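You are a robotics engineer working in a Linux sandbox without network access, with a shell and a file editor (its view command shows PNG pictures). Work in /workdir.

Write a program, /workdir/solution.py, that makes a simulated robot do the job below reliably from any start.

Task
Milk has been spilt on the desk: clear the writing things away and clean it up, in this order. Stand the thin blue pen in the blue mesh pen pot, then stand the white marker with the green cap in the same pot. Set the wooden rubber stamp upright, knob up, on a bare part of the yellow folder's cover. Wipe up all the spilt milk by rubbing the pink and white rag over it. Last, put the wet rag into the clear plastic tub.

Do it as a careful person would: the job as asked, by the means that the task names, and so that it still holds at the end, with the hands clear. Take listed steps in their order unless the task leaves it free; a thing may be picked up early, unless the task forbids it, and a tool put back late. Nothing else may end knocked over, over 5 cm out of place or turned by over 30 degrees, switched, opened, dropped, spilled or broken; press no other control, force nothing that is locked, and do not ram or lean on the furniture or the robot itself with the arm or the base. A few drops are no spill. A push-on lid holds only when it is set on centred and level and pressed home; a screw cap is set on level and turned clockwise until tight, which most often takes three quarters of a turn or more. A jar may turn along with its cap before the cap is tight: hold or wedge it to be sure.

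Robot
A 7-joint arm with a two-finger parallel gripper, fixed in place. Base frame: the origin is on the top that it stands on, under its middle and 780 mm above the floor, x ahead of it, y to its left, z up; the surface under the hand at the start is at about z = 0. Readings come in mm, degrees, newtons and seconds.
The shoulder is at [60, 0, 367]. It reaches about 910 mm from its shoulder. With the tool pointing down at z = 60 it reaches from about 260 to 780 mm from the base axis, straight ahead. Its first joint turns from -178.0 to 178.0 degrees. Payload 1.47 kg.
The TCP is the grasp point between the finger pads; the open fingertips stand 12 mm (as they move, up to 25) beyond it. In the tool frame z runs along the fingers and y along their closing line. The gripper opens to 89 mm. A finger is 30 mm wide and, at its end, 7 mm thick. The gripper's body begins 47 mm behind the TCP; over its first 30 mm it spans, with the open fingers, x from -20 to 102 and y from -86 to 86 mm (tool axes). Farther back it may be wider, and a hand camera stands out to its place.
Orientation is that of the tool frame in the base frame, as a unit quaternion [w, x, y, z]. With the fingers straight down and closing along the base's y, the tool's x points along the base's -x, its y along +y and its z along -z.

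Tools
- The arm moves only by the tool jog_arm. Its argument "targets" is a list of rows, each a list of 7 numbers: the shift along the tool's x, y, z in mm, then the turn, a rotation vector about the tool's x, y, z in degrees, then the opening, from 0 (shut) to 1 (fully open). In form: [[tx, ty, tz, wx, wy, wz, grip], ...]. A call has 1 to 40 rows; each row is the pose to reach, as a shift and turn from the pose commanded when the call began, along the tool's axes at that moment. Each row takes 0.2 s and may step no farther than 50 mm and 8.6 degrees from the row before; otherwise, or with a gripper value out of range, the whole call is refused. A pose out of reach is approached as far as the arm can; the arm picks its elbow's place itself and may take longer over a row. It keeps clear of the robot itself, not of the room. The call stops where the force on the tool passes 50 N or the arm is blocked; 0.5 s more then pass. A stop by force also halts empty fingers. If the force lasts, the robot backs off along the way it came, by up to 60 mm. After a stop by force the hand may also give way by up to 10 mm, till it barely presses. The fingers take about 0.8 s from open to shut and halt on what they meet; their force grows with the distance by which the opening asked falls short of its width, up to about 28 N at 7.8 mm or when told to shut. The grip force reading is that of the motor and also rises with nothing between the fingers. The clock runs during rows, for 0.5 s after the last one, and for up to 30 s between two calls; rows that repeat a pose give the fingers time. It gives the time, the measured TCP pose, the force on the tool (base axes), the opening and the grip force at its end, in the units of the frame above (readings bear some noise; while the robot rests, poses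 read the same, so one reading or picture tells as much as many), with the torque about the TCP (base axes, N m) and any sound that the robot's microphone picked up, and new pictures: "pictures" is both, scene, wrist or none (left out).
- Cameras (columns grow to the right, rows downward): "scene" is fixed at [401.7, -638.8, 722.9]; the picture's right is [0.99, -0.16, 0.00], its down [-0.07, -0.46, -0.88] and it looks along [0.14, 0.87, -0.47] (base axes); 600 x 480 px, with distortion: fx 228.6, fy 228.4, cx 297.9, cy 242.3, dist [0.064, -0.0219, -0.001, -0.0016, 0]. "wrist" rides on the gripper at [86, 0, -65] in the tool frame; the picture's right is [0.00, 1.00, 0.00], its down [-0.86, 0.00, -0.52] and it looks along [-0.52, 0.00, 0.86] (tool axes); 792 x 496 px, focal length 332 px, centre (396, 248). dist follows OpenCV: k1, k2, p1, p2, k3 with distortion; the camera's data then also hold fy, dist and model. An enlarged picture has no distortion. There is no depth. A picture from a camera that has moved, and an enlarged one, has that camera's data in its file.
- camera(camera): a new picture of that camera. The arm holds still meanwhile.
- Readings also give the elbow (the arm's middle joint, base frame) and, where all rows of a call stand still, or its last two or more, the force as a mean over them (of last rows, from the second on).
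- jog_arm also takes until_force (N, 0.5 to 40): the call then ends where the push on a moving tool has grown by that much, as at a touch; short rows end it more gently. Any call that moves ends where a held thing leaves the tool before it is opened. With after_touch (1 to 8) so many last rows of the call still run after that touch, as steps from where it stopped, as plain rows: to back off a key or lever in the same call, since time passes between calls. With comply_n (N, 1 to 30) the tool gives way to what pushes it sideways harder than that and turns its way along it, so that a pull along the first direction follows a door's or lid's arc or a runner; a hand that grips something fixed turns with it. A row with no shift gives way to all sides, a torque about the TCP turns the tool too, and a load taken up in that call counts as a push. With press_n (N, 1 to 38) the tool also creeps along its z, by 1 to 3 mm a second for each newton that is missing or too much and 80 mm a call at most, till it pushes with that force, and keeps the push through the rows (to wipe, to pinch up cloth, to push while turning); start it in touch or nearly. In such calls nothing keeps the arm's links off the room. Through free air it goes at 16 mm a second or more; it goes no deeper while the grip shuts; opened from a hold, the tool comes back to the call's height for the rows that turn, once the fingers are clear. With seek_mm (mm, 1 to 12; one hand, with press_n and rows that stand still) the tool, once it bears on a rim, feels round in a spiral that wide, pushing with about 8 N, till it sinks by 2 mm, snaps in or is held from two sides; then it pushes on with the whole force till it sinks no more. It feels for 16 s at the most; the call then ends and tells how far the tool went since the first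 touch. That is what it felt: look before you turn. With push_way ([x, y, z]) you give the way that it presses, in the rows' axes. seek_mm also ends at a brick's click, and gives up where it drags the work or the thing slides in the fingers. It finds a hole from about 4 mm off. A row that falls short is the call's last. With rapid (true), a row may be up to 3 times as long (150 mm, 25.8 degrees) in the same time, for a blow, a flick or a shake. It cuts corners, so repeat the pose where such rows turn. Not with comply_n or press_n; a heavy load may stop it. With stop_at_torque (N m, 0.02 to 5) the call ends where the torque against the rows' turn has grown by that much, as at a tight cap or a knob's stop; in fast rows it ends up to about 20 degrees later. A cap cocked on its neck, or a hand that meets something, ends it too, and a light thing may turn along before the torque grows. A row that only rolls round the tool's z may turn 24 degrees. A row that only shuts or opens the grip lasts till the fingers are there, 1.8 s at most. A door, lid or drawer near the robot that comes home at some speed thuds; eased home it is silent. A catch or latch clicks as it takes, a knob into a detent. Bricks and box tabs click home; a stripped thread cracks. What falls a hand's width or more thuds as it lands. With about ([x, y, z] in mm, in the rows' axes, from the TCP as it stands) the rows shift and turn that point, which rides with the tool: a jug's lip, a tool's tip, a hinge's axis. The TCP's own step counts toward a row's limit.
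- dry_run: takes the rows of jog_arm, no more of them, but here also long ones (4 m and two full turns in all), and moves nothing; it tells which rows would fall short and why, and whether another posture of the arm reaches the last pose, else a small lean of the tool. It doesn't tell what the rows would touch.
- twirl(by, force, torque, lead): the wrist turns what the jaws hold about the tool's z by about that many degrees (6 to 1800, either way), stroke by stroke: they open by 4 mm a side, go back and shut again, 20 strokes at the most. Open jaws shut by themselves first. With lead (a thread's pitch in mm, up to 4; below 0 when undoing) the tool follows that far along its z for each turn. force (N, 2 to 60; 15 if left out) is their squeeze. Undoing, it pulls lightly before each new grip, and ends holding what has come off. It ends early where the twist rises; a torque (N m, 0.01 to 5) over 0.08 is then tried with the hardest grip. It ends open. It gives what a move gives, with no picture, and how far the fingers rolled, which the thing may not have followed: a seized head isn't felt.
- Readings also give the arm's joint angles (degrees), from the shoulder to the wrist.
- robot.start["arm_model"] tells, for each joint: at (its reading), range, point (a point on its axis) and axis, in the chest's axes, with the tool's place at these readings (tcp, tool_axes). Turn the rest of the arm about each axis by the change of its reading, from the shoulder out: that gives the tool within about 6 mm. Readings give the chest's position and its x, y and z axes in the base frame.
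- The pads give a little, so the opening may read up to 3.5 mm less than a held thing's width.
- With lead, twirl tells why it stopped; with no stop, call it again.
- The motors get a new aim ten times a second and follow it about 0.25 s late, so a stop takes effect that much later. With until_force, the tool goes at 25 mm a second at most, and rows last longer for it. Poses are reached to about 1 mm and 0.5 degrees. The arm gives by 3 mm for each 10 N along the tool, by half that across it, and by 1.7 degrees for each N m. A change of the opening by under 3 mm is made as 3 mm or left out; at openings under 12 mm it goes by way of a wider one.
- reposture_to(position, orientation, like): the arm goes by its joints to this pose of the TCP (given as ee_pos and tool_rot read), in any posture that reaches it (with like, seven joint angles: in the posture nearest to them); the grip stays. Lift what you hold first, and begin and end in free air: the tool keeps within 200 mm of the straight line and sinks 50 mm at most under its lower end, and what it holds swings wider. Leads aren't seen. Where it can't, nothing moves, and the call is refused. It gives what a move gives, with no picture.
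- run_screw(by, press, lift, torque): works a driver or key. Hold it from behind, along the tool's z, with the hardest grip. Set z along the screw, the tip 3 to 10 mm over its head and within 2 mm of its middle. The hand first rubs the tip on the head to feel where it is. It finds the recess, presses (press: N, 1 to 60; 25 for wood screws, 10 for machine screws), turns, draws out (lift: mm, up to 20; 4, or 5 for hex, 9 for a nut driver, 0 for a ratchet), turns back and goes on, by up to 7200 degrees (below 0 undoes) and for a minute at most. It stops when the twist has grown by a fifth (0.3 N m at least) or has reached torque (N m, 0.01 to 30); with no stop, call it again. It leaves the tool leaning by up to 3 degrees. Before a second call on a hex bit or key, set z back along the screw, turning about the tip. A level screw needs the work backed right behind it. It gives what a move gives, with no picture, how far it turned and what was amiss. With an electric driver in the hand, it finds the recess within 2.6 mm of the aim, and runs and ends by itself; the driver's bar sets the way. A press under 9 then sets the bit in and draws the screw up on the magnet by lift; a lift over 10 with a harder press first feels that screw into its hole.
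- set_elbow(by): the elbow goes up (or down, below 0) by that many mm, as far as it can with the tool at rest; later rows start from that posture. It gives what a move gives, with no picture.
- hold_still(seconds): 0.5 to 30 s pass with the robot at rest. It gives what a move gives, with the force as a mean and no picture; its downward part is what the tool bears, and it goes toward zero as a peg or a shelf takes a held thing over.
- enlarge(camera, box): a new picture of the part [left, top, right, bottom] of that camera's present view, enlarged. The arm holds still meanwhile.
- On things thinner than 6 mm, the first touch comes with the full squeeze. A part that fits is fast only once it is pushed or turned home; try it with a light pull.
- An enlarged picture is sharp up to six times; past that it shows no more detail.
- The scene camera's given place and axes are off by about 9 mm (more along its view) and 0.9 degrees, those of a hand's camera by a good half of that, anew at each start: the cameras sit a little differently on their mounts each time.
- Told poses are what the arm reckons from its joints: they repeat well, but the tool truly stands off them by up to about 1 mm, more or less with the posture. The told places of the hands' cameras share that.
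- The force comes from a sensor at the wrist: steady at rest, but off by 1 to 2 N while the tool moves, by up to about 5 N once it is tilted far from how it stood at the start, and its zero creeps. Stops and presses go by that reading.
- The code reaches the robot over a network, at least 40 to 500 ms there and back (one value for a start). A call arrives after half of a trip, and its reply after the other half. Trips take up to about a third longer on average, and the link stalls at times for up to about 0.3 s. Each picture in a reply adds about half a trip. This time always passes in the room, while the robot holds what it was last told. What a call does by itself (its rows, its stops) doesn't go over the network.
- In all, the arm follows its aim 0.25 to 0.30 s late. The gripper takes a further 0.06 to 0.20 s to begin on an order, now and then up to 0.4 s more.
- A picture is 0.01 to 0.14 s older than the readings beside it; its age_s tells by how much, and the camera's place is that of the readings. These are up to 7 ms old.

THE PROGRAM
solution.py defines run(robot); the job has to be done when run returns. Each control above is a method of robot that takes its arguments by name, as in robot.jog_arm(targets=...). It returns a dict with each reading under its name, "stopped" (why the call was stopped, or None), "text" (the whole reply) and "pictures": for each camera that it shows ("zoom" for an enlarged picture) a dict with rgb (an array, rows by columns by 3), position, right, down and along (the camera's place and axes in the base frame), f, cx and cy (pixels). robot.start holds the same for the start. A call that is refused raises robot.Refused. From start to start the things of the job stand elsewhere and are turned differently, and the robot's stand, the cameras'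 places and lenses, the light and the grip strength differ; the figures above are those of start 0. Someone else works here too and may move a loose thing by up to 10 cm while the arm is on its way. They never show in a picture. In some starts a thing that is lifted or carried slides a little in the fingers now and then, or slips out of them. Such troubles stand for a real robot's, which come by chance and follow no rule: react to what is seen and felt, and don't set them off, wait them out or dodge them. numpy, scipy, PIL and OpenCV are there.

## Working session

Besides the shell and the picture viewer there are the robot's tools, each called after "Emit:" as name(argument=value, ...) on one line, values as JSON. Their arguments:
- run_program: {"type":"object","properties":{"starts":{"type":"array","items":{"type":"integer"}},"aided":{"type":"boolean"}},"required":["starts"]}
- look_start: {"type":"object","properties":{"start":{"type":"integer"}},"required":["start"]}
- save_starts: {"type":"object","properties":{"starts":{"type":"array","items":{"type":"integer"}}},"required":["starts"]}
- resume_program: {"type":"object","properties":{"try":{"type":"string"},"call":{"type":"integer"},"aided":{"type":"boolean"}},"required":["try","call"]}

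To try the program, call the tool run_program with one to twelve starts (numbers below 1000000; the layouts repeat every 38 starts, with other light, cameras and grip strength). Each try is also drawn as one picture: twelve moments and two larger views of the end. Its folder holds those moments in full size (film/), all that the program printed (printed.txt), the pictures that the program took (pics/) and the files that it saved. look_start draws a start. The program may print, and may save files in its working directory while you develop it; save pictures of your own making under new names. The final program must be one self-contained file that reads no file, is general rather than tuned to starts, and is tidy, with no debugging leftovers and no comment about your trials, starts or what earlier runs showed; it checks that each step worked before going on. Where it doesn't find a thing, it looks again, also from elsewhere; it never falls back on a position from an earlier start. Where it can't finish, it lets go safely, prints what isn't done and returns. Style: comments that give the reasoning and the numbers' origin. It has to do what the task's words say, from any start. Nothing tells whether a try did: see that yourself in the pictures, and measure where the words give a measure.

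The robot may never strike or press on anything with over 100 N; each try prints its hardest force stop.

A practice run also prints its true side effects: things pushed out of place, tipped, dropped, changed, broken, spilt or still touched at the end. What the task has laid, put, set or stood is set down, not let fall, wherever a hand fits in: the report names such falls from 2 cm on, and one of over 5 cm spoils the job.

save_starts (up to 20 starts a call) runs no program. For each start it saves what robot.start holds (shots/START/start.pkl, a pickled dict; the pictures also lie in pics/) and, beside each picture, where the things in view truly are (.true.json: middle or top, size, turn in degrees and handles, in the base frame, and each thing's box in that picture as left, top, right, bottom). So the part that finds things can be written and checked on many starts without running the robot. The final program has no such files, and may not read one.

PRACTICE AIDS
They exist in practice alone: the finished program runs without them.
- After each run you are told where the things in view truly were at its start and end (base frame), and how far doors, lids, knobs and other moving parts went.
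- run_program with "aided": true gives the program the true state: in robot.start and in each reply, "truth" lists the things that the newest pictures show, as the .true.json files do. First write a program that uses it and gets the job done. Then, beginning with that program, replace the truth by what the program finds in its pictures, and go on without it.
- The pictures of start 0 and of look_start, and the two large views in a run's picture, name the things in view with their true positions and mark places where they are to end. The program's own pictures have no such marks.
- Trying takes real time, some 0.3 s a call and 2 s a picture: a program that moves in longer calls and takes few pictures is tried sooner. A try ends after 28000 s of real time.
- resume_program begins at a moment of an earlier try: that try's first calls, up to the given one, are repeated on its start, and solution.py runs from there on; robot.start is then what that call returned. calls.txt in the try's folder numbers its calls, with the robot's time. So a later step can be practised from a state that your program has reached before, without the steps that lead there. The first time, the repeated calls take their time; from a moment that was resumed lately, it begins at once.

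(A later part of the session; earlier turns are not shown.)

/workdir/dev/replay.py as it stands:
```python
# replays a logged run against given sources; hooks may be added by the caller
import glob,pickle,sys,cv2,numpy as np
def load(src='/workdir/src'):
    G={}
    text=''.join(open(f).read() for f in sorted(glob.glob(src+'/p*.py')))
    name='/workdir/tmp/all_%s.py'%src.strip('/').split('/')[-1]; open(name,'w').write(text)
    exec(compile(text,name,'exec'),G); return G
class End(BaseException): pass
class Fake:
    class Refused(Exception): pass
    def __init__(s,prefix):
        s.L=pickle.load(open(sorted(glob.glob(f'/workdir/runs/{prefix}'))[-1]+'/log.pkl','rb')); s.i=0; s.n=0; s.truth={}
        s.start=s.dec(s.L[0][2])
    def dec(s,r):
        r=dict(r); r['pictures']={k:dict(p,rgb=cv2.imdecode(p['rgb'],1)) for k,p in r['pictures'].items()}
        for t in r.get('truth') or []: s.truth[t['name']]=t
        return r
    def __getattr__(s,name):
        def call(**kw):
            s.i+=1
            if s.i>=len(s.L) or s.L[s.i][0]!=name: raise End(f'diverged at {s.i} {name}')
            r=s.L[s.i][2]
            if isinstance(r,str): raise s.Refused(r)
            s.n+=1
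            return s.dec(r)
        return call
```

```bash
cd /workdir && cat src/p4* && cat dev/offline.py
```

```text
# ----------------------------------------------------------------------------------
# Finding things. A rigid thing is a set of coloured edges; its pose is the one at which
# the pictures show each colour inside its edge and not outside. Sizes are from pictures.
# ----------------------------------------------------------------------------------

# A faint edge may have its own colour on both sides; there any step in the picture counts.
Edge = namedtuple("Edge", "colour weight inside outside faint", defaults=[False])
Fit = namedtuple("Fit", "pose score")


def edge(colour, weight, points, outward, depths, faint=False):
    """Pairs of probes astride an outline; mixed depths give both a wide and a sharp optimum."""
    depth = np.resize(np.array(depths, float), points.shape[-2])[:, None]
    return Edge(colour, weight, points - depth * outward, points + depth * outward, faint)


def circle(count):
    return heading(np.arange(count) * 360 / count)


def yaws(step, span=360):
    return turn(UP, np.arange(0.0, span, step))


def oblong(half_x, half_y, count):
    """Points along the straight parts of a rectangle's four sides, and their outward normals."""
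    normals = np.repeat(circle(4), count, 0)
    along = np.cross(UP, normals) * np.tile(np.linspace(-0.75, 0.75, count), 4)[:, None]
    return (normals + along) * [half_x, half_y, 0], normals


class Stick:
    """A pen or marker. Its z runs from the end that should stand uppermost to the other one."""
    sure = 0.55                          # the least score that is taken for a sighting
    slants, best_slant = np.arange(40, 101, 10), 58      # between the fingers and its lower end
    rise = 118.0                         # it comes down from 20 mm over the pot's rim
    rolls = np.arange(0.0, 360, 15)      # the turns about its axis at which it can lie

    def __init__(self, name, half, radius, bands, holds, pot_allowance):
        self.name, self.half, self.radius = name, half, radius
        self.pot_allowance = pot_allowance      # makes up for the contrast that is lost in the pot
        self.bands = bands      # colour, from, to, weight
        # Place along z, and its cost: near an end, for the pot is deep; the middle if need be.
        self.holds = holds + [(place, 15) for place in (-23, -8, 8, 23)]
        self.colour, begin, end, _ = bands[0]
        self.coloured = np.linspace(begin + 20, end - 20, 3)
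        self.spheres = np.array([(0, 0, z, radius)
                                 for z in np.linspace(radius - half, half - radius, 15)])

    def ends(self, pose):
        """Both ends, the lower one first."""
        reach = self.half * pose.rot[:, 2] * math.copysign(1, pose.rot[2, 2])
        return pose.pos - reach, pose.pos + reach

    def solid(self, pose):
        return rod(*self.ends(pose), self.radius + 1)

    def edges(self, eye):
        front = unit(level(eye))[:, None]
        side = np.cross(UP, front)
        for colour, begin, end, weight in self.bands:
            count = max(2, round((end - begin) / 8))
            middle = np.linspace(begin + 3, end - 3, count).repeat(2)[:, None] * UP
            outward = side * np.resize([1, -1], 2 * count)[:, None]
            yield edge(colour, 0.75 * weight, middle + self.radius * outward, outward,
                       [2, 2, 3.5, 3.5])
            ends = np.tile([begin, end], 3)[:, None] * UP + 0.8 * self.radius * front
            yield edge(colour, 0.25 * weight, ends, np.tile([-1, 1], 3)[:, None] * UP,
                       [1.5, 1.5, 3, 3, 6, 6])


class Pot:
    """The mesh is nearly clear; its solid floor and its rim show."""
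    name, sure = "pot", 0.42
    radius, height, floor = 40.0, 98.0, 2.0

    def solid(self, pose):
        return wall(lambda p: length(level(p - pose.pos)) - self.radius + 1, self.height)

    def edges(self, eye):
        outward = circle(24)
        yield edge("blue", 0.4, self.radius * outward + self.floor * UP, outward, [3, 6, 12])
        rim = (self.radius - 1) * outward + (self.height - 3) * UP
        across = unit(np.cross(np.cross(UP, outward), eye[:, None] - rim))
        yield Edge("blue", 0.6, rim, rim + np.resize([5, 7, -6], 24)[:, None] * across)


class Tub:
    """Its long side is its x. The floor shows best; the rim where no wall lies behind it."""
    name, sure = "tub", 0.3
    half, height, floor = np.array([80.0, 55.0]), 60.0, 4.0

    def beyond_rim(self, pose, points):
        return outside(np.abs((points - pose.pos) @ pose.rot[:, :2]) - self.half)

    def solid(self, pose):
        return wall(lambda p: self.beyond_rim(pose, p) + 2, self.height)

    def edges(self, eye):
        floor, outward = oblong(*(self.half - 6), 8)
        yield edge("lilac", 0.6, floor, outward, [3, 6, 12, 20])
        rim = oblong(*self.half, 8)[0] + self.height * UP
        facing = dot(eye[:, None] - rim, outward - 0.1 * UP) > 0
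        yield edge("lilac", 0.4, np.where(facing, floor, rim), outward, [2, 4, 8])


class Folder:
    """The yellow cover, on a sloping stack. Its x is its long side; x and y lead off the robot."""
    name, half = "folder", np.array([175.0, 124.5])

    def solid(self, pose):
        # The blue folders under it stand out by up to 50 mm toward the robot.
        return block(pose.pos + pose.rot @ [3, -25, -28], pose.rot, np.array([182, 150, 30]))


class Stamp:
    """Its origin is the middle of its sole, its x the sole's long side. It is held by its knob."""
    name, sure = "stamp", 0.5
    half, knob, radius = np.array([31.0, 16.0, 10.5]), 62.0, 15.5
    # As for the sticks: place along z and its cost. The knob's middle is best; its neck will do.
    holds, slants, best_slant = [(knob, 0), (50, 8)], np.arange(0, 121, 10), 30
    rise, rolls = 40.0, np.array([90.0, 270.0])
    spheres = np.array([(0, 0, knob, radius)]
                       + [(x, y, 10, 10) for x in (-22, 0, 22) for y in (-7, 7)])

    def solid(self, pose):
        body = block(pose.pos + self.half[2] * pose.rot[:, 2], pose.rot, self.half)
        handle = rod(pose.pos, pose.pos + self.knob * pose.rot[:, 2], self.radius + 1)
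        return lambda p: np.minimum(body(p), handle(p))

    def edges(self, eye):
        """On the cloth's orange it shows by a fine outline alone, round a knob without pattern."""
        towards, knob = unit(eye - self.knob * UP), self.knob * UP
        outward = circle(20) @ frame(towards, np.cross(towards, UP + 1e-3)).mT
        yield edge("wood", 0.45, knob + self.radius * outward, outward, [1.3], faint=True)
        yield edge("wood", -0.25, knob + 0.6 * self.radius * outward, outward, [1.3], faint=True)
        yield edge("raised wood", 0.1, knob + self.radius * outward, outward, [3, 7])
        # The block's outline is made of two of the four rounded edges along each axis.
        axes, signs, shares = combinations(range(3), [1, -1], [-0.7, 0, 0.7])
        along = np.eye(3)[axes]
        outward = signs[:, None] * unit(np.cross(along, eye[:, None]))
        rim = (np.sign(outward) + shares[:, None] * along + UP) * (self.half - 1.6)
        yield edge("wood", 0.25, rim, outward, [1.3], faint=True)
        core = np.vstack([knob + 10 * circle(8), np.outer([25, 35, 45, 53, 61, 70], UP),
                          np.stack(combinations([-24, -10, 10, 24], [-9, 9], 16), -1)])
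        yield Edge("raised wood", 0.3, core, None)


class Block:
    """The stamp's block, with its z along its long side. It is pinched between sole and top."""
    place, radius = Pose(Stamp.half[2] * UP, turn([0, 1, 0], 90.0)), Stamp.half[2]
    # 29 mm out, a finger passes the handle's foot and still has 17 mm of the block.
    holds, slants, best_slant = [(-29, 10), (29, 10)], np.arange(70, 131, 10), 90


class Rag:
    """A pinched fold holds the fingers 3.6 mm apart; the rest hangs 145 mm below their tips."""
    name, radius, rise = "rag", 1.0, 185.0
    spheres = np.array([(0, 0, -80, 45), (0, 0, -125, 45.0)])
    hull = np.vstack([radius * circle(8) + z * UP
                      for radius, z in ((22, 8), (60, -70), (60, -155))])


PEN = Stick("pen", 71, 4.8, [("blue", -62, 20, 0.65), ("dark", 20, 53, 0.35)],
            [(-52, 0), (-45, 0.4), (-36, 1.5), (42, 2.5), (34, 3.5)], 0.13)
MARKER = Stick("marker", 68, 9, [("green", -68, -20, 0.55), ("white", -20, 61, 0.35),
                                 ("green", 61, 68, 0.1)],
               [(-52, 0), (-45, 0.4), (-37, 1.5), (52, 1), (45, 1.4), (37, 2.5)], 0.27)
POT, TUB, FOLDER, STAMP, RAG = Pot(), Tub(), Folder(), Stamp(), Rag()
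RIGID = (POT, TUB, PEN, MARKER, STAMP)      # the pot first: the sticks are also sought in it


def contrast(view, part, inside, outside):
    """How clearly the view shows an edge at each pair of probes, and whether it shows them."""
    colour, seen = lookup(view.colour(part.colour), inside), lookup(view.clear, inside)
    if outside is None:
        return colour, seen
    seen = seen * lookup(view.clear, outside)
    if part.faint:
        step = ramp(length(lookup(view.logs, inside) - lookup(view.logs, outside)), 0.04, 0.2)
        return step * (0.3 + 0.7 * colour), seen
    return colour - lookup(view.colour(part.colour), outside), seen


def probe(thing, poses, views):
    """For each edge: its weight, each probe's contrast summed over views, and how many see it."""
    for parts in zip(*(thing.edges(apply(poses.rot.mT, view.place - poses.pos)) for view in views)):
        total, sight = 0, 0
        for view, part in zip(views, parts):
            values, seen = contrast(view, part, *(
                None if probes is None else view.pixel(poses.pos[:, None] + probes @ poses.rot.mT)
                for probes in (part.inside, part.outside)))
            total, sight = total + values * seen, sight + seen
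        yield parts[0].weight, total, sight


def score(thing, poses, views):
    """For each pose, the mean contrast across the thing's edges: 1 at best, about 0 by chance."""
    # What few of the views show, or only in part, doesn't count in full.
    enough = np.interp(len(views), [1, 2, 7], [0.6, 0.8, 2.5])
    return sum(weight * total.mean(1) / np.maximum(sight.mean(1), enough)
               for weight, total, sight in probe(thing, poses, views))


def share_in_view(thing, poses, view):
    return np.mean([sight.mean(1) for _, _, sight in probe(thing, poses, [view])], 0)


def change_since(thing, poses, view, earlier):
    """The share of a thing's contrast that has changed since earlier views from the same place.

    Only probes count that are in sight both times; 0.15 is added to the whole, for the noise.
    """
    change, whole = 0, 0.15
    for (weight, now, seen), (_, then, sight) in zip(probe(thing, poses, [view]),
                                                     probe(thing, poses, earlier)):
        then = then / np.maximum(sight, 1)
        change = change + weight * (then * seen - now * np.minimum(sight, 1)).mean(1)
        whole = whole + weight * then.mean(1)
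    return np.abs(change) / np.maximum(whole, 0.15)


def freedoms(shifts, turns):
    """The ways in which a fit may move a thing: rows of a shift and a turn, each a first step."""
    return np.array([[*s, 0, 0, 0] for s in shifts] + [[0, 0, 0, *t] for t in turns], float)


SLIDING = freedoms(4 * np.eye(3)[:2], [6 * UP])
FLOATING = freedoms(4 * np.eye(3), 4 * np.eye(3))


def fit(thing, starts, views, ways, keep=8, doubt=lambda poses: 0):
    """Cross-entropy search: a cloud of poses round each good start draws in on its best sixth."""
    def merit(poses):
        return score(thing, poses, views) - doubt(poses)

    poses = pick(starts, np.argsort(-merit(starts))[:keep])
    random, count, size = np.random.default_rng(0), len(poses.pos), 18 * len(ways)
    mean, cloud = np.zeros((count, 1, len(ways))), np.tile(np.eye(len(ways)), (count, 1, 1))

    def moved(steps):
        moves = steps @ ways
        turns = turn(moves[..., 3:], length(moves[..., 3:]))
        return Pose((poses.pos[:, None] + moves[..., :3]).reshape(-1, 3),
                    (turns @ poses.rot[:, None]).reshape(-1, 3, 3))

    for rounds in range(3 * len(ways)):
        steps = random.normal(size=(len(mean), size, len(ways))) @ np.linalg.cholesky(cloud).mT
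        scores = merit(moved(mean + steps)).reshape(-1, size)
        best = np.take_along_axis(steps, np.argsort(-scores)[:, :size // 6, None], 1)
        mean = mean + best.mean(1, keepdims=True)
        cloud = 0.4 * cloud + 0.6 * best.mT @ best / (size // 6)
        if rounds == 3:      # by now the two best clouds have shown themselves
            left = np.argsort(-scores.max(1))[:2]
            poses, mean, cloud = pick(poses, left), mean[left], cloud[left]
    scores = merit(moved(mean))
    return Fit(pick(moved(mean), scores.argmax()), scores.max())


def fit_in_pot(stick, pot, views):
    """The likeliest of all the ways in which a stick can stand in the pot.

    The pen's blue is lost against the pot's, so a stroke of its colour also counts where it is
    darker than both its sides. A view counts as far as it shows the stick from the side.
    """
    disc = (35 - stick.radius) * np.vstack([k / 4 * circle(max(6 * k, 1)) for k in range(5)])
    mouth = np.vstack([disc[:37], (37 - stick.radius) * circle(60)]) + (POT.height - 2) * UP
    foot, top, sign = combinations(range(len(disc)), range(len(mouth)), [1, -1])
    upward = unit(mouth[top] - disc[foot])
    poses = Pose(pot.pos + disc[foot] + 3 * UP + stick.half * upward,
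                 frame(sign[:, None] * upward, np.array([0, 1.0, 0])))
    scores, axes = stick.pot_allowance, poses.rot[:, None, :, 2]
    for colour, begin, end, _ in stick.bands:
        middle = poses.pos[:, None] + np.arange(begin + 4, end, 8.0)[:, None] * axes
        total, sight = 0, 0
        for view in views:
            side, pixels = np.cross(axes, unit(view.place - middle)), view.pixel(middle)
            across = view.pixel(middle + stick.radius * unit(side)) - pixels
            maps = np.dstack([view.colour(colour), view.logs[..., 2]])
            left, right, *inner = (lookup(maps, pixels + radii * across)
                                   for radii in (-1.55, 1.55, -0.5, 0.5))
            share, light = np.moveaxis(np.mean(inner, 0), -1, 0)
            steps = [np.maximum(share - beside[..., 0],
                                share * ramp(beside[..., 1] - light, 0, 0.25))
                     for beside in (left, right)]
            seen = lookup(view.clear, pixels) * ramp(length(side), 0.1, 0.45)
            total, sight = total + (np.minimum(*steps) * seen).mean(1), sight + seen.mean(1)
        scores = scores + total / np.maximum(sight, 1.3) / len(stick.bands)
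    return Fit(pick(poses, scores.argmax()), scores.max())


def overlay(views, colour, points):
    """How far the views that see these points agree that they have the colour."""
    total = sum(view.sample(view.colour(colour), points) for view in views)
    return total / np.maximum(sum(view.sample(view.clear, points) for view in views), 1)


def peaks(chart, values, size, count):
    """The places of the strongest patches of about this size."""
    values = blur(values, size / chart.step / 3)
    rows, columns = np.nonzero((values >= cv2.dilate(values, chart.disc(size))) & (values > 0.05))
    best = np.argsort(-values[rows, columns])[:count]
    return chart.point(columns[best], rows[best])


def patches(mask):
    """The connected parts of a mask, largest first."""
    labels, count = ndimage.label(mask)
    return [labels == i + 1 for i in np.argsort(-np.bincount(labels.ravel())[1:])[:min(count, 12)]]


def spread(points, rots, anchors=0):
    """Poses of all these orientations that bring a place along the thing's z to each point."""
    point, rot, anchor = combinations(np.arange(len(points)), np.arange(len(rots)), anchors)
    return Pose(points[point] - anchor[:, None] * rots[rot, :, 2], rots[rot])
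# rebuilds views and a scene from the pictures of a clean run
import sys,glob,json,cv2,numpy as np
sys.path.insert(0,'/workdir/dev')
from replay import load
globals().update(load(__import__('os').environ.get('SRC','/workdir/src')))
def pic(run,n):
    f=glob.glob(f'/workdir/runs/{run}/pics/{n:03d}_*.png')[0]
    d=json.load(open(f[:-4]+'.json')); d['rgb']=cv2.imread(f)[...,::-1].copy(); d['kind']=f.split('_')[-1][:-4]; return d
def numbers(run,kind='wrist'):
    return sorted(int(f.split('/')[-1].split('_')[0]) for f in glob.glob(f'/workdir/runs/{run}/pics/*_{kind}.png'))
def tool_of(p):
    A=np.stack([p[k] for k in('right','down','along')],-1)
    L=np.array([[0,1,0],[-0.857,0,-0.515],[-0.515,0,0.857]]).T
    u,_,vt=np.linalg.svd(A@L.T); R=u@vt
    return Pose(np.array(p['position'])-R@CAMERA_PLACE,R)
class Off:
    def __init__(s,run,first):
        s.run=run; s.err=(np.zeros(6),np.zeros(2))
        v=[s.view(n) for n in first[:-6]]; plane=Pose(25*UP,np.eye(3))
        s.scene=S=Scene(folder_outline(v,plane)); views=[s.view(n) for n in first[-6:]]
        mount,ag=calibrate(views,itertools.combinations(views,2),Chart(S.room.rot@[520,0,0],480,1.5),[5,.5])
        s.err=mount,colour_cast(views,S.poses[FOLDER])
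        for v in views: v.correct(*s.err)
        S.survey=S.first_survey=views; S.map_cover(views); S.map_top(views); S.map_milk(views); S.map_rag(views)
        for t in RIGID: S.search(t,views)
    def view(s,n,width=88.8,rag=False):
        p=pic(s.run,n); tool=tool_of(p); load=[]
        if rag:
            tips=tool.pos+fingertip(0)*tool.rot[:,2]; load=[tips+np.vstack([RAG.hull,-RAG.hull@tool.rot.T])]
        v=View(p,finger_outlines(tool,width),load); v.correct(*s.err); v.n=n; return v
```

```bash
cd /workdir && cat src/p5* src/p7*; cat runs/046_start5045/calls.txt
```

```text
# ----------------------------------------------------------------------------------
# What is known of the desk
# ----------------------------------------------------------------------------------

def onto(plane, points):
    """The points, moved up or down into the x-y plane of a pose."""
    return points - UP * dot(points - plane.pos, plane.rot[:, 2]) / plane.rot[2, 2]


def yellow_area(views, plane):
    """The points of the plane that the largest yellow patch covers."""
    chart = Chart(np.array([400.0, 0.0, 0.0]), 900, 4.0)
    points = onto(plane, chart.points)
    yellows = patches(overlay(views, "yellow", points) > 0.5)
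    return points[yellows[0]] if yellows else np.zeros((0, 3))


def folder_outline(views, plane):
    """The folder's pose in a plane, from the oblong round its yellow; None unless it all shows."""
    points = yellow_area(views, plane)
    if len(points) < 500:
        return None
    middle, sides, angle = cv2.minAreaRect(points[:, :2].astype(np.float32))
    if np.any(np.abs(np.sort(sides)[::-1] / 2 - FOLDER.half) > 20):
        return None
    centre, along = onto(plane, at_height(middle, 0)), heading(angle + 90 * (sides[0] < sides[1]))
    return Pose(centre, frame(plane.rot[:, 2], np.cross(UP, along * np.sign(along @ centre))))


def cover_plane(views, folder):
    """The plane in which all views show the yellow's outline at the same place."""
    grid = np.stack(combinations(range(-190, 191, 3), range(-140, 141, 3), 0), -1)
    points = folder.pos + grid @ folder.rot.T
    yellows = [blur(view.colour("yellow"), 1.5) for view in views]
    seen = np.array([view.sample(blur(view.clear, 4), points) > 0.99 for view in views])

    def plane(terms):
        return Pose(at_height(folder.pos, terms[0]), frame([*terms[1:] / 100, 1], folder.rot[:, 1]))

    def discord(terms):
        shown = seen * [v.sample(y, onto(plane(terms), points)) for v, y in zip(views, yellows)]
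        return (seen * (shown - shown.sum(0) / np.maximum(seen.sum(0), 1)) ** 2).sum()

    simplex = [folder.pos[2], 0, 0] + np.vstack([np.zeros(3), 8 * np.eye(3)])
    return plane(optimize.minimize(discord, simplex[0], method="Nelder-Mead", options={
        "initial_simplex": simplex, "xatol": 0.2, "fatol": 1.0}).x)


def colour_cast(views, folder):
    """The (red, yellow) of the white paper on the folder, where it isn't overexposed."""
    grid = np.stack(combinations(*[range(-110, 111, 6)] * 2, 0), -1)
    points, samples = folder.pos + grid @ folder.rot.T, []
    for view in views:
        logs = view.sample(view.logs, points)[view.sample(view.clear, points) > 0.99]
        samples.append(logs[(length(logs[:, :2]) < 0.25) & (logs[:, 2] > 4) & (logs[:, 2] < 5.45)])
    samples = np.vstack(samples)
    return np.median(samples[:, :2], 0) if len(samples) > 30 else np.zeros(2)


class Scene:
    """The latest pose of each rigid thing, and the areas that paper, rag and milk cover."""

    def __init__(self, folder):
        self.poses = {FOLDER: folder}
        self.room = Pose(level(folder.pos), turn(UP, bearing(folder.rot[:, 0])))
        self.chart = Chart(self.in_room(-80, -200), 560, 2.5)
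        self.survey, self.lost = [], []      # the latest survey's views, and what they didn't show
        self.first_survey = []               # shows what the desk was like before anything fell
        self.earlier = {}                    # the fixed camera's views of each thing where it is
        self.barred = []                     # tool poses that the hand has failed to get to
        self.bare = self.top = self.rag = self.milk = self.wettable = None
        # Behind the folders stand a computer and a screen, 300 mm high. On the robot's side
        # of them lie plugs and leads up to 62 mm high, on the other side a keyboard.
        self.fixtures = STAND + [
            block(self.in_room(-100, 400), self.room.rot, np.array([700, 305, 330])),
            block(self.in_room(-440, -10), self.room.rot, np.array([255, 150, 62])),
            block(self.in_room(290, 50), self.room.rot, np.array([105, 75, 32]))]
        local = (self.chart.points - self.room.pos) @ self.room.rot
        self.in_range = (np.abs(local[..., :2] - [-100, -210]) < [460, 340]).all(-1) \
            & (gap(self.fixtures, self.chart.points[..., None, :] + 20 * UP, 0) > 0)

    def in_room(self, x, y, z=0.0):
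        """A point given from the folder's middle, along its long side and across."""
        return self.room.pos + self.room.rot @ [x, y, z]

    def solids(self, *without):
        return self.fixtures + [thing.solid(pose) for thing, pose in self.poses.items()
                                if thing not in without]

    def on_cover(self, points):
        return onto(self.poses[FOLDER], points)

    def inside_cover(self, points):
        folder = self.poses[FOLDER]
        local = (self.on_cover(points) - folder.pos) @ folder.rot[:, :2]
        return -outside(np.abs(local) - FOLDER.half)

    def bare_room(self, points):
        """How far the points lie from the paper and from the cover's edge."""
        return lookup(self.bare, self.chart.cell(points))

    def free_spots(self, wet):
        """Places all over the desk, and how far each lies from its edge, the wet and all things."""
        room = self.chart.depth(self.top if wet is None else self.top & ~wet)[::6, ::6]
        spots = self.chart.points[::6, ::6][room > 0]
        return spots, np.minimum(room[room > 0], gap(self.solids(), spots[:, None] + 10 * UP, 0))

    def ground(self, thing):
        """The height of what a thing lies on."""
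        spheres = carried(self.poses[thing], thing.spheres)
        return max((spheres[:, 2] - spheres[:, 3]).min(), 0.0)

    def in_pot(self, stick):
        """Whether the stick's foot is on the pot's floor and its head stands out of the mouth."""
        if not isinstance(stick, Stick) or stick not in self.poses or POT not in self.poses:
            return False
        (foot, head), pot = stick.ends(self.poses[stick]), self.poses[POT].pos
        if foot[2] > 25 or head[2] < POT.height:
            return False
        at_rim = foot + (head - foot) * (POT.height - foot[2]) / (head[2] - foot[2])
        return max(length(level(foot - pot)), length(level(at_rim - pot))) < POT.radius + 4

    def on_bare_cover(self, stamp):
        """Whether the stamp stands upright with all its sole on the yellow."""
        pose, signs = self.poses[stamp], np.stack(combinations([-1, 1], [-1, 1], 0), -1)
        corners = pose.pos + signs * stamp.half @ pose.rot.T
        return pose.rot[2, 2] > 0.95 and (self.bare_room(corners) > 0).all()

    # Finding. One view tells only how a thing has slid about; several tell its height too.

    def prepare(self, thing, views):
        for view in views:
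            if thing is STAMP and "raised wood" not in view.maps:
                view.mark_raised_wood(self.survey, self.first_survey)

    def best_fit(self, thing, views):
        return max(self.fits(thing, views), key=lambda each: each.score, default=Fit(None, 0.0))

    def search(self, thing, views):
        """Notes the thing's best fit in these views, if it is good enough; tells whether it is."""
        best = self.best_fit(thing, views)
        if best.score > thing.sure:
            self.note(thing, best.pose)
        return best.score > thing.sure

    def has_moved(self, thing, close, fixed):
        """Whether the hand's views miss a thing, or the fixed camera's show it changed.

        Shadows and glare change up to a quarter of its contrast, a shift by 6 mm over 0.4 of it.
        """
        if thing is FOLDER:
            return self.cover_has_moved(close + fixed)
        if self.in_pot(thing):
            return False
        pose, earlier = pick(self.poses[thing], None), self.earlier.get(thing, [])
        self.prepare(thing, close + fixed + earlier)
        if earlier and any(change_since(thing, pose, view, earlier) > 0.35 for view in fixed):
            return True
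        return any(score(thing, pose, [view]) < 0.25 * thing.sure
                   for view in close if share_in_view(thing, pose, view) > 0.8)

    def follow_pot(self, views, fixed):
        """Finds the pot again at a glance; no other thing shows clearly enough for that."""
        self.earlier[POT] = fixed
        return self.search(POT, views)

    def note(self, thing, pose):
        """What stands in the pot moves with it."""
        if thing is POT:
            for stick in filter(self.in_pot, (PEN, MARKER)):
                self.poses[stick] = shifted(self.poses[stick], pose.pos - self.poses[POT].pos)
        self.poses[thing] = pose

    def seeds(self, thing, views, colour, height, size, count):
        """Likely places of a coloured part. Between surveys, things move by 100 mm at most."""
        allowed = self.chart.grown(self.top, 15) & self.in_range
        if thing in self.poses and views is not self.survey:
            allowed = allowed & (length(level(self.chart.points - self.poses[thing].pos)) < 180)
        values = np.zeros(allowed.shape, np.float32)
        values[allowed] = overlay(views, colour, self.chart.points[allowed] + height * UP)
        return peaks(self.chart, values, size, count) + height * UP

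    def fits(self, thing, views):
        """The best fit for each way in which the thing may rest."""
        starts = [pick(self.poses[thing], None)] if thing in self.poses else []
        if thing is POT:
            starts.append(spread(self.seeds(POT, views, "blue", 0, 70, 5), np.eye(3)[None]))
        elif thing is TUB:
            starts.append(spread(self.seeds(TUB, views, "lilac", 0, 110, 4), yaws(15, 180)))
        elif thing is STAMP:
            starts += self.stamp_starts(views)
        else:
            starts.append(spread(self.seeds(thing, views, thing.colour, thing.radius, 20, 25),
                                 yaws(10) @ turn([0, 1, 0], 90.0), thing.coloured))
        fits = [fit(thing, poses, views, SLIDING) for poses in starts if len(poses.pos)]
        if isinstance(thing, Stick) and not any(each.score > 0.7 for each in fits):
            if len(views) > 1:      # with more freedom, a fit has to score clearly better
                fits += [Fit(pose, value - 0.06) for pose, value in self.propped_fits(thing, views)]
            if len(views) > 2 and POT in self.poses:
                fits.append(fit_in_pot(thing, self.poses[POT], views))
        return fits

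    def stamp_starts(self, views):
        """Upright or on its side, on the desk, in the tub or on the cover."""
        self.prepare(STAMP, views)
        folder, starts = self.poses[FOLDER], []
        # Upright, its knob shows best; on its side, any part from its block to its knob may.
        for rots, height, anchors in ((yaws(30, 180), STAMP.knob, STAMP.knob),
                                      (yaws(15) @ turn([1, 0, 0], 90.0), STAMP.radius,
                                       np.arange(STAMP.knob, 10, -8))):
            spots = self.seeds(STAMP, views, "raised wood", height, 28, 12)
            if TUB in self.poses:
                spots[TUB.beyond_rim(self.poses[TUB], spots) < 0] += TUB.floor * UP
            starts.append(spread(spots[self.inside_cover(spots) < 0], rots, anchors))
            spots = self.seeds(STAMP, views, "raised wood", height + folder.pos[2], 28, 12)
            spots = self.on_cover(spots[self.inside_cover(spots) > 0]) + height * UP
            starts.append(spread(spots, folder.rot @ rots, anchors))
        return starts

    def propped_fits(self, stick, views):
        """A fit for a stick that lies on top of something, if there is one."""
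        points = np.vstack([self.seeds(stick, views, stick.colour, z, 20, 10) for z in (20, 40)])
        pitches = turn([0, 1, 0], np.array([70.0, 90.0, 110.0]))
        starts = spread(points, (yaws(15)[:, None] @ pitches).reshape(-1, 3, 3), stick.coloured)
        fits = [fit(stick, starts, views, FLOATING, 2)] if len(points) else []
        return [each for each in fits if stick.ends(each.pose)[0][2] > -6]

    def map_cover(self, views):
        """Fits the cover's slope, and maps how much bare room there is round each spot of it."""
        found = folder_outline(views, cover_plane(views, self.poses[FOLDER]))
        if found is None:
            raise Trouble("the yellow folder can't be made out")
        self.poses[FOLDER] = found
        yellow = overlay(views, "yellow", self.on_cover(self.chart.points)) > 0.5
        self.bare = self.chart.depth(self.chart.closed(yellow, 5)).astype(np.float32)

    def cover_has_moved(self, views):
        """Whether the yellow is gone from a fifth of where it lay bare; low views can't tell."""
        views = [view for view in views if view.place[2] > 250]
        points = self.on_cover(self.chart.points[self.bare > 5])
        seen = sum(view.sample(view.clear, points) for view in views) > 0.99
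        return np.mean(seen & (overlay(views, "yellow", points) < 0.3)) > 0.2

    def map_top(self, views):
        """The desk's top is where all views show its cloth; the overhang shows in only a few."""
        chart = self.chart
        seen = sum(view.sample(view.clear, chart.points) for view in views) > 1.5
        cloth = (overlay(views, "cloth", chart.points) > 0.85) & seen & self.in_range
        self.top = chart.hull(chart.opened(cloth, 20) | (self.inside_cover(chart.points) > -20))

    def map_milk(self, views):
        """The spill is a smooth white patch with desk cloth all round it."""
        chart = self.chart
        white = overlay(views, "white", chart.points) > 0.5
        cloth = (overlay(views, "cloth", chart.points) > 0.5) & self.in_range
        smooth = overlay(views, "smooth", chart.points) > 0.5
        # Opening by 14 mm removes the marker's barrel and the flat parts of the rag.
        for core in patches(chart.opened(white & smooth, 14)):
            patch = chart.grown(core, 25) & white
            around = chart.grown(patch, 18) & ~chart.grown(patch, 6)
            if (cloth & (self.inside_cover(chart.points) < 0))[around].mean() > 0.6:
                self.milk = patch
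                # Milk may be pushed onto the cloth round it; what is pale there now is no milk.
                self.wettable = chart.grown(patch, 70) & chart.grown(self.top, -5) \
                    & chart.closed(cloth | patch, 12)
                return

    def in_sight(self, eye, points):
        """Whether nothing stands between the points on the desk and the eye."""
        rays = points[:, None] + unit(eye - points)[:, None] * np.arange(0.0, 280, 6)[:, None]
        return gap(self.solids(), rays, 0) > 4

    def milk_seen(self, views):
        """The milk that the views agree on.

        The cloth's sheen looks like a film of milk, though from one side only. So where no second
        view can tell, only plain white counts.
        """
        points, milk = self.chart.points[self.wettable], np.zeros_like(self.wettable)
        seen = np.array([view.sample(view.clear, points) * self.in_sight(view.place, points)
                         for view in views])
        milky, white = ([view.sample(view.colour(colour), points) for view in views]
                        for colour in ("milky", "white"))
        shown = seen * np.where(seen.sum(0) > 1.5, milky, white)
        milk[self.wettable] = shown.sum(0) / np.maximum(seen.sum(0), 1) > 0.6
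        return self.chart.opened(milk, 2.5)

    def rag_area(self, views, height):
        """The pink and white patch with the most pink, as it shows at a height; or None."""
        chart = self.chart
        points = chart.points + height * UP
        pink = overlay(views, "pink", points) * self.in_range
        white = overlay(views, "ivory", points) * (chart.grown(pink > 0.25, 45) & self.top)
        if self.milk is not None:
            white[chart.grown(self.milk, 4)] = 0
        whole = chart.opened(chart.closed(pink + white > 0.4, 7), 8)
        rag = max(patches(whole), key=lambda patch: pink[patch].sum(), default=whole)
        return rag if chart.area(pink * rag) > 150 else None

    def map_rag(self, views):
        self.rag = self.rag_area(views, 10)      # about the height of its folds

    def rag_has_moved(self, views):
        """Whether the desk's cloth now shows where the rag lay."""
        return overlay(views, "cloth", self.chart.points[self.rag] + 10 * UP).mean() > 0.4

    def rag_in_tub(self, views):
        """Whether the rag shows in the tub, and neither beside it nor over its rim."""
        beyond = TUB.beyond_rim(self.poses[TUB], self.chart.points) > 6
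        areas = [rag for rag in (self.rag_area(views, z) for z in (15, 45)) if rag is not None]
        return bool(areas) and all(self.chart.area(rag & beyond) < 250 for rag in areas)


# ----------------------------------------------------------------------------------
# Looking
# ----------------------------------------------------------------------------------

# Eye, target and the picture's top for a survey, from the robot's base along the folder's
# sides. Together they show each part of the desk from three sides or more.
SURVEY = [((560, 130, 560), (600, 170, 0), 20), ((690, 70, 430), (760, 70, 0), 0),
          ((585, -170, 400), (600, -60, 0), 90), ((540, 60, 400), (510, 10, 0), 0),
          ((480, -130, 400), (330, -35, 0), 0), ((460, 60, 390), (250, -5, 0), 0)]


class Eyes:
    """Takes pictures with both cameras, and keeps the scene up to date by them."""

    def __init__(self, robot, arm):
        self.robot, self.arm = robot, arm
        self.fixed = robot.camera(camera="scene")["pictures"]["scene"]
        self.errors = dict.fromkeys(("wrist", "scene"), (np.zeros(6), np.zeros(2)))
        self.calibrated = set()
        self.scene = None
        self.misses = 0      # how many surveys in a row have failed to show everything

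    def solids(self):
        if self.scene is None:      # until the desk is known, stay above the screen's height
            return STAND + [lambda p: p[..., 2] - 310]
        return self.scene.solids()

    def view(self, picture, camera):
        arm, tool, load = self.arm, self.arm.pose, []
        robot = finger_outlines(tool, arm.width)
        if camera == "scene":
            robot += arm_outlines(tool, arm.joints)
        if arm.limp:      # once it is bunched up, it also stands out along the fingers
            tips = tool.pos + fingertip(0) * tool.rot[:, 2]
            load = [tips + np.vstack([RAG.hull, -RAG.hull @ tool.rot.T])]
        elif len(arm.load):
            load = [outline_round(carried(tool, arm.load) + [0, 0, 0, 3])]
        view = View(picture, robot, load)
        view.correct(*self.errors[camera])
        return view

    def snap(self):
        return self.view(self.robot.camera(camera="wrist")["pictures"]["wrist"], "wrist")

    def watch(self, point, width):
        """The fixed camera's enlarged view of so many mm round a point, or of the nearest part."""
        whole = View(self.fixed)
        local = (point - whole.place) @ whole.axes
        slope = local[:2] / max(local[2], 150)
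        distortion = 1 + self.fixed["dist"][0] * min(slope @ slope, 1)
        middle = whole.middle + whole.focal * slope * distortion
        size = np.array(whole.rgb.shape[1::-1], float)
        half = size / 2 * np.clip(whole.focal * width / max(local[2], 150) / size[0], 1 / 6, 0.9)
        middle = np.clip(middle, half + 1, size - half - 1)
        box = np.round([*(middle - half), *(middle + half)]).astype(int).tolist()
        return self.view(self.robot.enlarge(camera="scene", box=box)["pictures"]["zoom"], "scene")

    def watched(self, point, width=460):
        """A list with that view, provided that the fixed camera has been set right."""
        return [self.watch(point, width)] if "scene" in self.calibrated else []

    def blocking(self, plan, rise):
        """How far (0 to 1) the arm hides what is under the hand from the fixed camera."""
        sight = [rod(np.array(self.fixed["position"]), plan.pose.pos * [1, 1, 0.4], 0)]
        tool, links = forward([plan.joints])
        return np.mean([ramp(min(gap(sight, links - drop, LINK_RADII),
                                 gap_at(sight, shifted(tool, -drop), BODY_SPHERES)), 35, -15)
                        for drop in (0, rise * UP)])

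    def in_plain_view(self, options, rise):
        """The best of the plans, counting it against them if they block the fixed camera."""
        return min(options[:300], key=lambda plan: plan.cost + 4 * self.blocking(plan, rise))

    def look(self, poses, cost):
        """A list with the view from the best of these poses; empty if none can be reached."""
        arm, solids = self.arm, self.solids()
        cost = cost + tightness(arm.clearance(poses, solids), 40, 15)
        for option in rank(cost, [poses], solids, arm.joints)[:3]:
            if arm.travel(option.joints, solids):
                return [self.snap()]
        return []

    def look_from(self, eye, target, top):
        """Looks from about there; the eye may give way outward or upward, the picture may turn."""
        out, up, roll = combinations([0, 50], [0, 50], [0, -15, 15, -30, 30, -60, 60])
        eyes = eye + np.outer(out, unit(level(eye))) + np.outer(up, UP)
        return self.look(viewpoints(eyes, target, heading(top + roll)),
                         (out + up) / 30 + (roll / 17) ** 2)

    def look_at(self, target):
        """Three close views of a point, from places at least 120 mm apart; steep, if it may be."""
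        if self.arm.limp:
            eyes, poses = viewpoints_past(target)
        else:
            azimuth, tilt, top = combinations(np.arange(0.0, 360, 30), [10.0, 22.0, 34.0],
                                              np.arange(0.0, 360, 30))
            eyes = target - 290 * leaning(azimuth, tilt)
            poses = viewpoints(eyes, target, heading(top))
        cost, views = ((angle_between(eyes - target, UP) - 20) / 16) ** 2, []
        for _ in range(3):
            views += self.look(poses, cost)
            for view in views[-1:]:
                cost = np.where(length(eyes - view.place) < 120, np.inf, cost)
        return views

    def look_for_milk(self):
        """Where milk shows in views from three sides."""
        scene, views = self.scene, []
        points = scene.chart.points[scene.chart.grown(scene.milk, 25)][::25]
        target = points.mean(0)
        eyes, poses = viewpoints_past(target)
        hidden = ~np.array([scene.in_sight(eye, points) for eye in eyes])
        cost = 15 * hidden.mean(1)
        for _ in range(2):
            views += self.look(poses, cost)
            for view in views[-1:]:
                cost = cost + 30 * (hidden & ~scene.in_sight(view.place, points)).mean(1)
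                cost[length(eyes - view.place) < 130] = np.inf
        return scene.milk_seen(views + self.watched(target, 400))

    def find_folder(self):
        """Looks ahead, then to either side, from high up, until the whole folder has been seen."""
        here, plane = self.arm.pose, Pose(25 * UP, np.eye(3))      # the cover's mean height
        self.arm.go(Pose(at_height(here.pos, max(here.pos[2], 450)), here.rot))
        for azimuth in (0.0, 50.0, -50.0):
            out = heading(azimuth)
            views = self.look_from(480 * out + 620 * UP, 540 * out, azimuth)
            yellow = yellow_area(views, plane) if views else []
            if len(yellow) > 200 and folder_outline(views, plane) is None:
                toward = bearing(yellow.mean(0))
                views += self.look_from(470 * heading(toward - 15) + 600 * UP,
                                        600 * heading(toward), toward)
            folder = folder_outline(views, plane) if views else None
            if folder is not None:
                return folder
        raise Trouble("the yellow folder is nowhere to be seen")

    def survey(self, held):
        """Looks the whole desk over and finds everything on it anew.

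        After each survey that has missed something, all the viewpoints shift another way.
        """
        self.scene = scene = self.scene or Scene(self.find_folder())
        axes, views, fixed = scene.room.rot, [], []
        shift = 60 * heading(110.0 * self.misses) * (self.misses > 0)
        self.misses += 1      # until the end shows otherwise
        for number, (eye, target, top) in enumerate(SURVEY):
            views += self.look_from(axes @ (eye + shift), axes @ target, bearing(axes[:, 0]) + top)
            if number % 2:
                fixed.append(self.watch(axes @ [540, 20, 0], 800))
        if len(views) < 3:
            raise Trouble("the desk can't be looked over")
        self.calibrate(views, fixed, Chart(axes @ [520, 0, 0], 480, 1.5))
        scene.survey, scene.first_survey = views, scene.first_survey or views
        stamped = STAMP in scene.poses and scene.inside_cover(scene.poses[STAMP].pos) > 0
        if not stamped or scene.cover_has_moved(views):      # the stamp would hide part of it
            scene.map_cover(views)
        if scene.milk is None:
            scene.map_top(views)
            scene.map_milk(views)
        if held is not RAG:
            scene.map_rag(views)
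        scene.lost = [thing for thing in RIGID if thing is not held and not self.locate(thing)]
        scene.earlier = {thing: fixed for thing in RIGID if thing is not held}
        if not scene.lost and scene.milk is not None and scene.rag is not None:
            self.misses = 0

    def calibrate(self, views, fixed, chart):
        """The wrist camera is set right by its own views, the fixed one by the wrist camera's."""
        if "wrist" not in self.calibrated:
            mount, agreeing = calibrate(views, itertools.combinations(views, 2), chart, [5, 0.5])
            cast = colour_cast(views, self.scene.poses[FOLDER])
            self.set_right("wrist", views, mount, cast, agreeing)
        if "scene" not in self.calibrated:
            pairs = list(itertools.product(fixed, views))
            for _ in range(2):      # it starts far off, and finds more matches the second time
                mount, agreeing = calibrate(fixed, pairs, chart, [10, 0.9])
            spots = chart.points[::8, ::8].reshape(-1, 3)
            cloth = spots[overlay(views, "cloth", spots) > 0.9]
            self.set_right("scene", fixed, mount, cast_between(fixed, views, cloth), agreeing)

    def set_right(self, camera, views, mount, cast, agreeing):
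        self.errors[camera] = mount, cast
        for view in views:
            view.correct(mount, cast)
        if agreeing > 100:      # good views give several hundred
            self.calibrated.add(camera)

    def locate(self, thing):
        """Seeks a thing in the survey, and from close by if its fit is weak; tells if it is found.

        One that isn't found may only be hidden, so its earlier place is still kept clear.
        """
        scene = self.scene
        earlier = scene.poses.get(thing)
        if scene.in_pot(thing):      # it stays there unless it shows elsewhere; another may hide it
            if scene.search(thing, scene.survey) and scene.in_pot(thing):
                scene.note(thing, earlier)      # from so far off, its lean is easily misjudged
            return True
        for _ in range(2):
            best = scene.best_fit(thing, scene.survey)
            if best.pose is None:
                break
            scene.note(thing, best.pose)
            if best.score > thing.sure + 0.1:
                return True
            closer = self.look_at(at_height(best.pose.pos, 30))
            scene.survey += closer
            if closer and scene.search(thing, closer):
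                return True
            if earlier is None:
                del scene.poses[thing]
            else:
                scene.note(thing, earlier)
        return False
1 0.2 s camera
2 1.8 s jog_arm
3 5.5 s reposture_to
4 5.9 s camera
5 7.8 s reposture_to
6 8.1 s camera
7 10.1 s reposture_to
8 10.4 s camera
9 10.9 s enlarge
10 15.0 s reposture_to
11 15.3 s camera
12 19.5 s reposture_to
13 19.9 s camera
14 20.4 s enlarge
15 22.6 s reposture_to
16 23.0 s camera
17 25.2 s reposture_to
18 25.5 s camera
19 26.0 s enlarge
20 46.9 s jog_arm
21 49.7 s reposture_to
22 50.0 s dry_run
23 50.3 s camera
24 50.8 s enlarge
25 56.8 s jog_arm
26 57.1 s camera
27 57.6 s enlarge
28 59.5 s hold_still
29 62.5 s jog_arm
30 64.5 s jog_arm
31 65.8 s hold_still
32 67.3 s jog_arm
33 67.7 s dry_run
34 69.5 s jog_arm
35 69.8 s camera
36 70.3 s enlarge
37 74.0 s reposture_to
38 75.4 s jog_arm
39 75.8 s dry_run
40 77.4 s jog_arm
41 79.1 s jog_arm
42 81.7 s reposture_to
43 82.0 s camera
44 83.9 s reposture_to
45 84.2 s camera
46 84.7 s enlarge
47 88.8 s reposture_to
48 89.1 s camera
49 93.3 s reposture_to
50 93.7 s camera
51 94.2 s enlarge
52 96.5 s reposture_to
53 96.8 s camera
54 99.0 s reposture_to
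55 99.3 s camera
56 99.8 s enlarge
```

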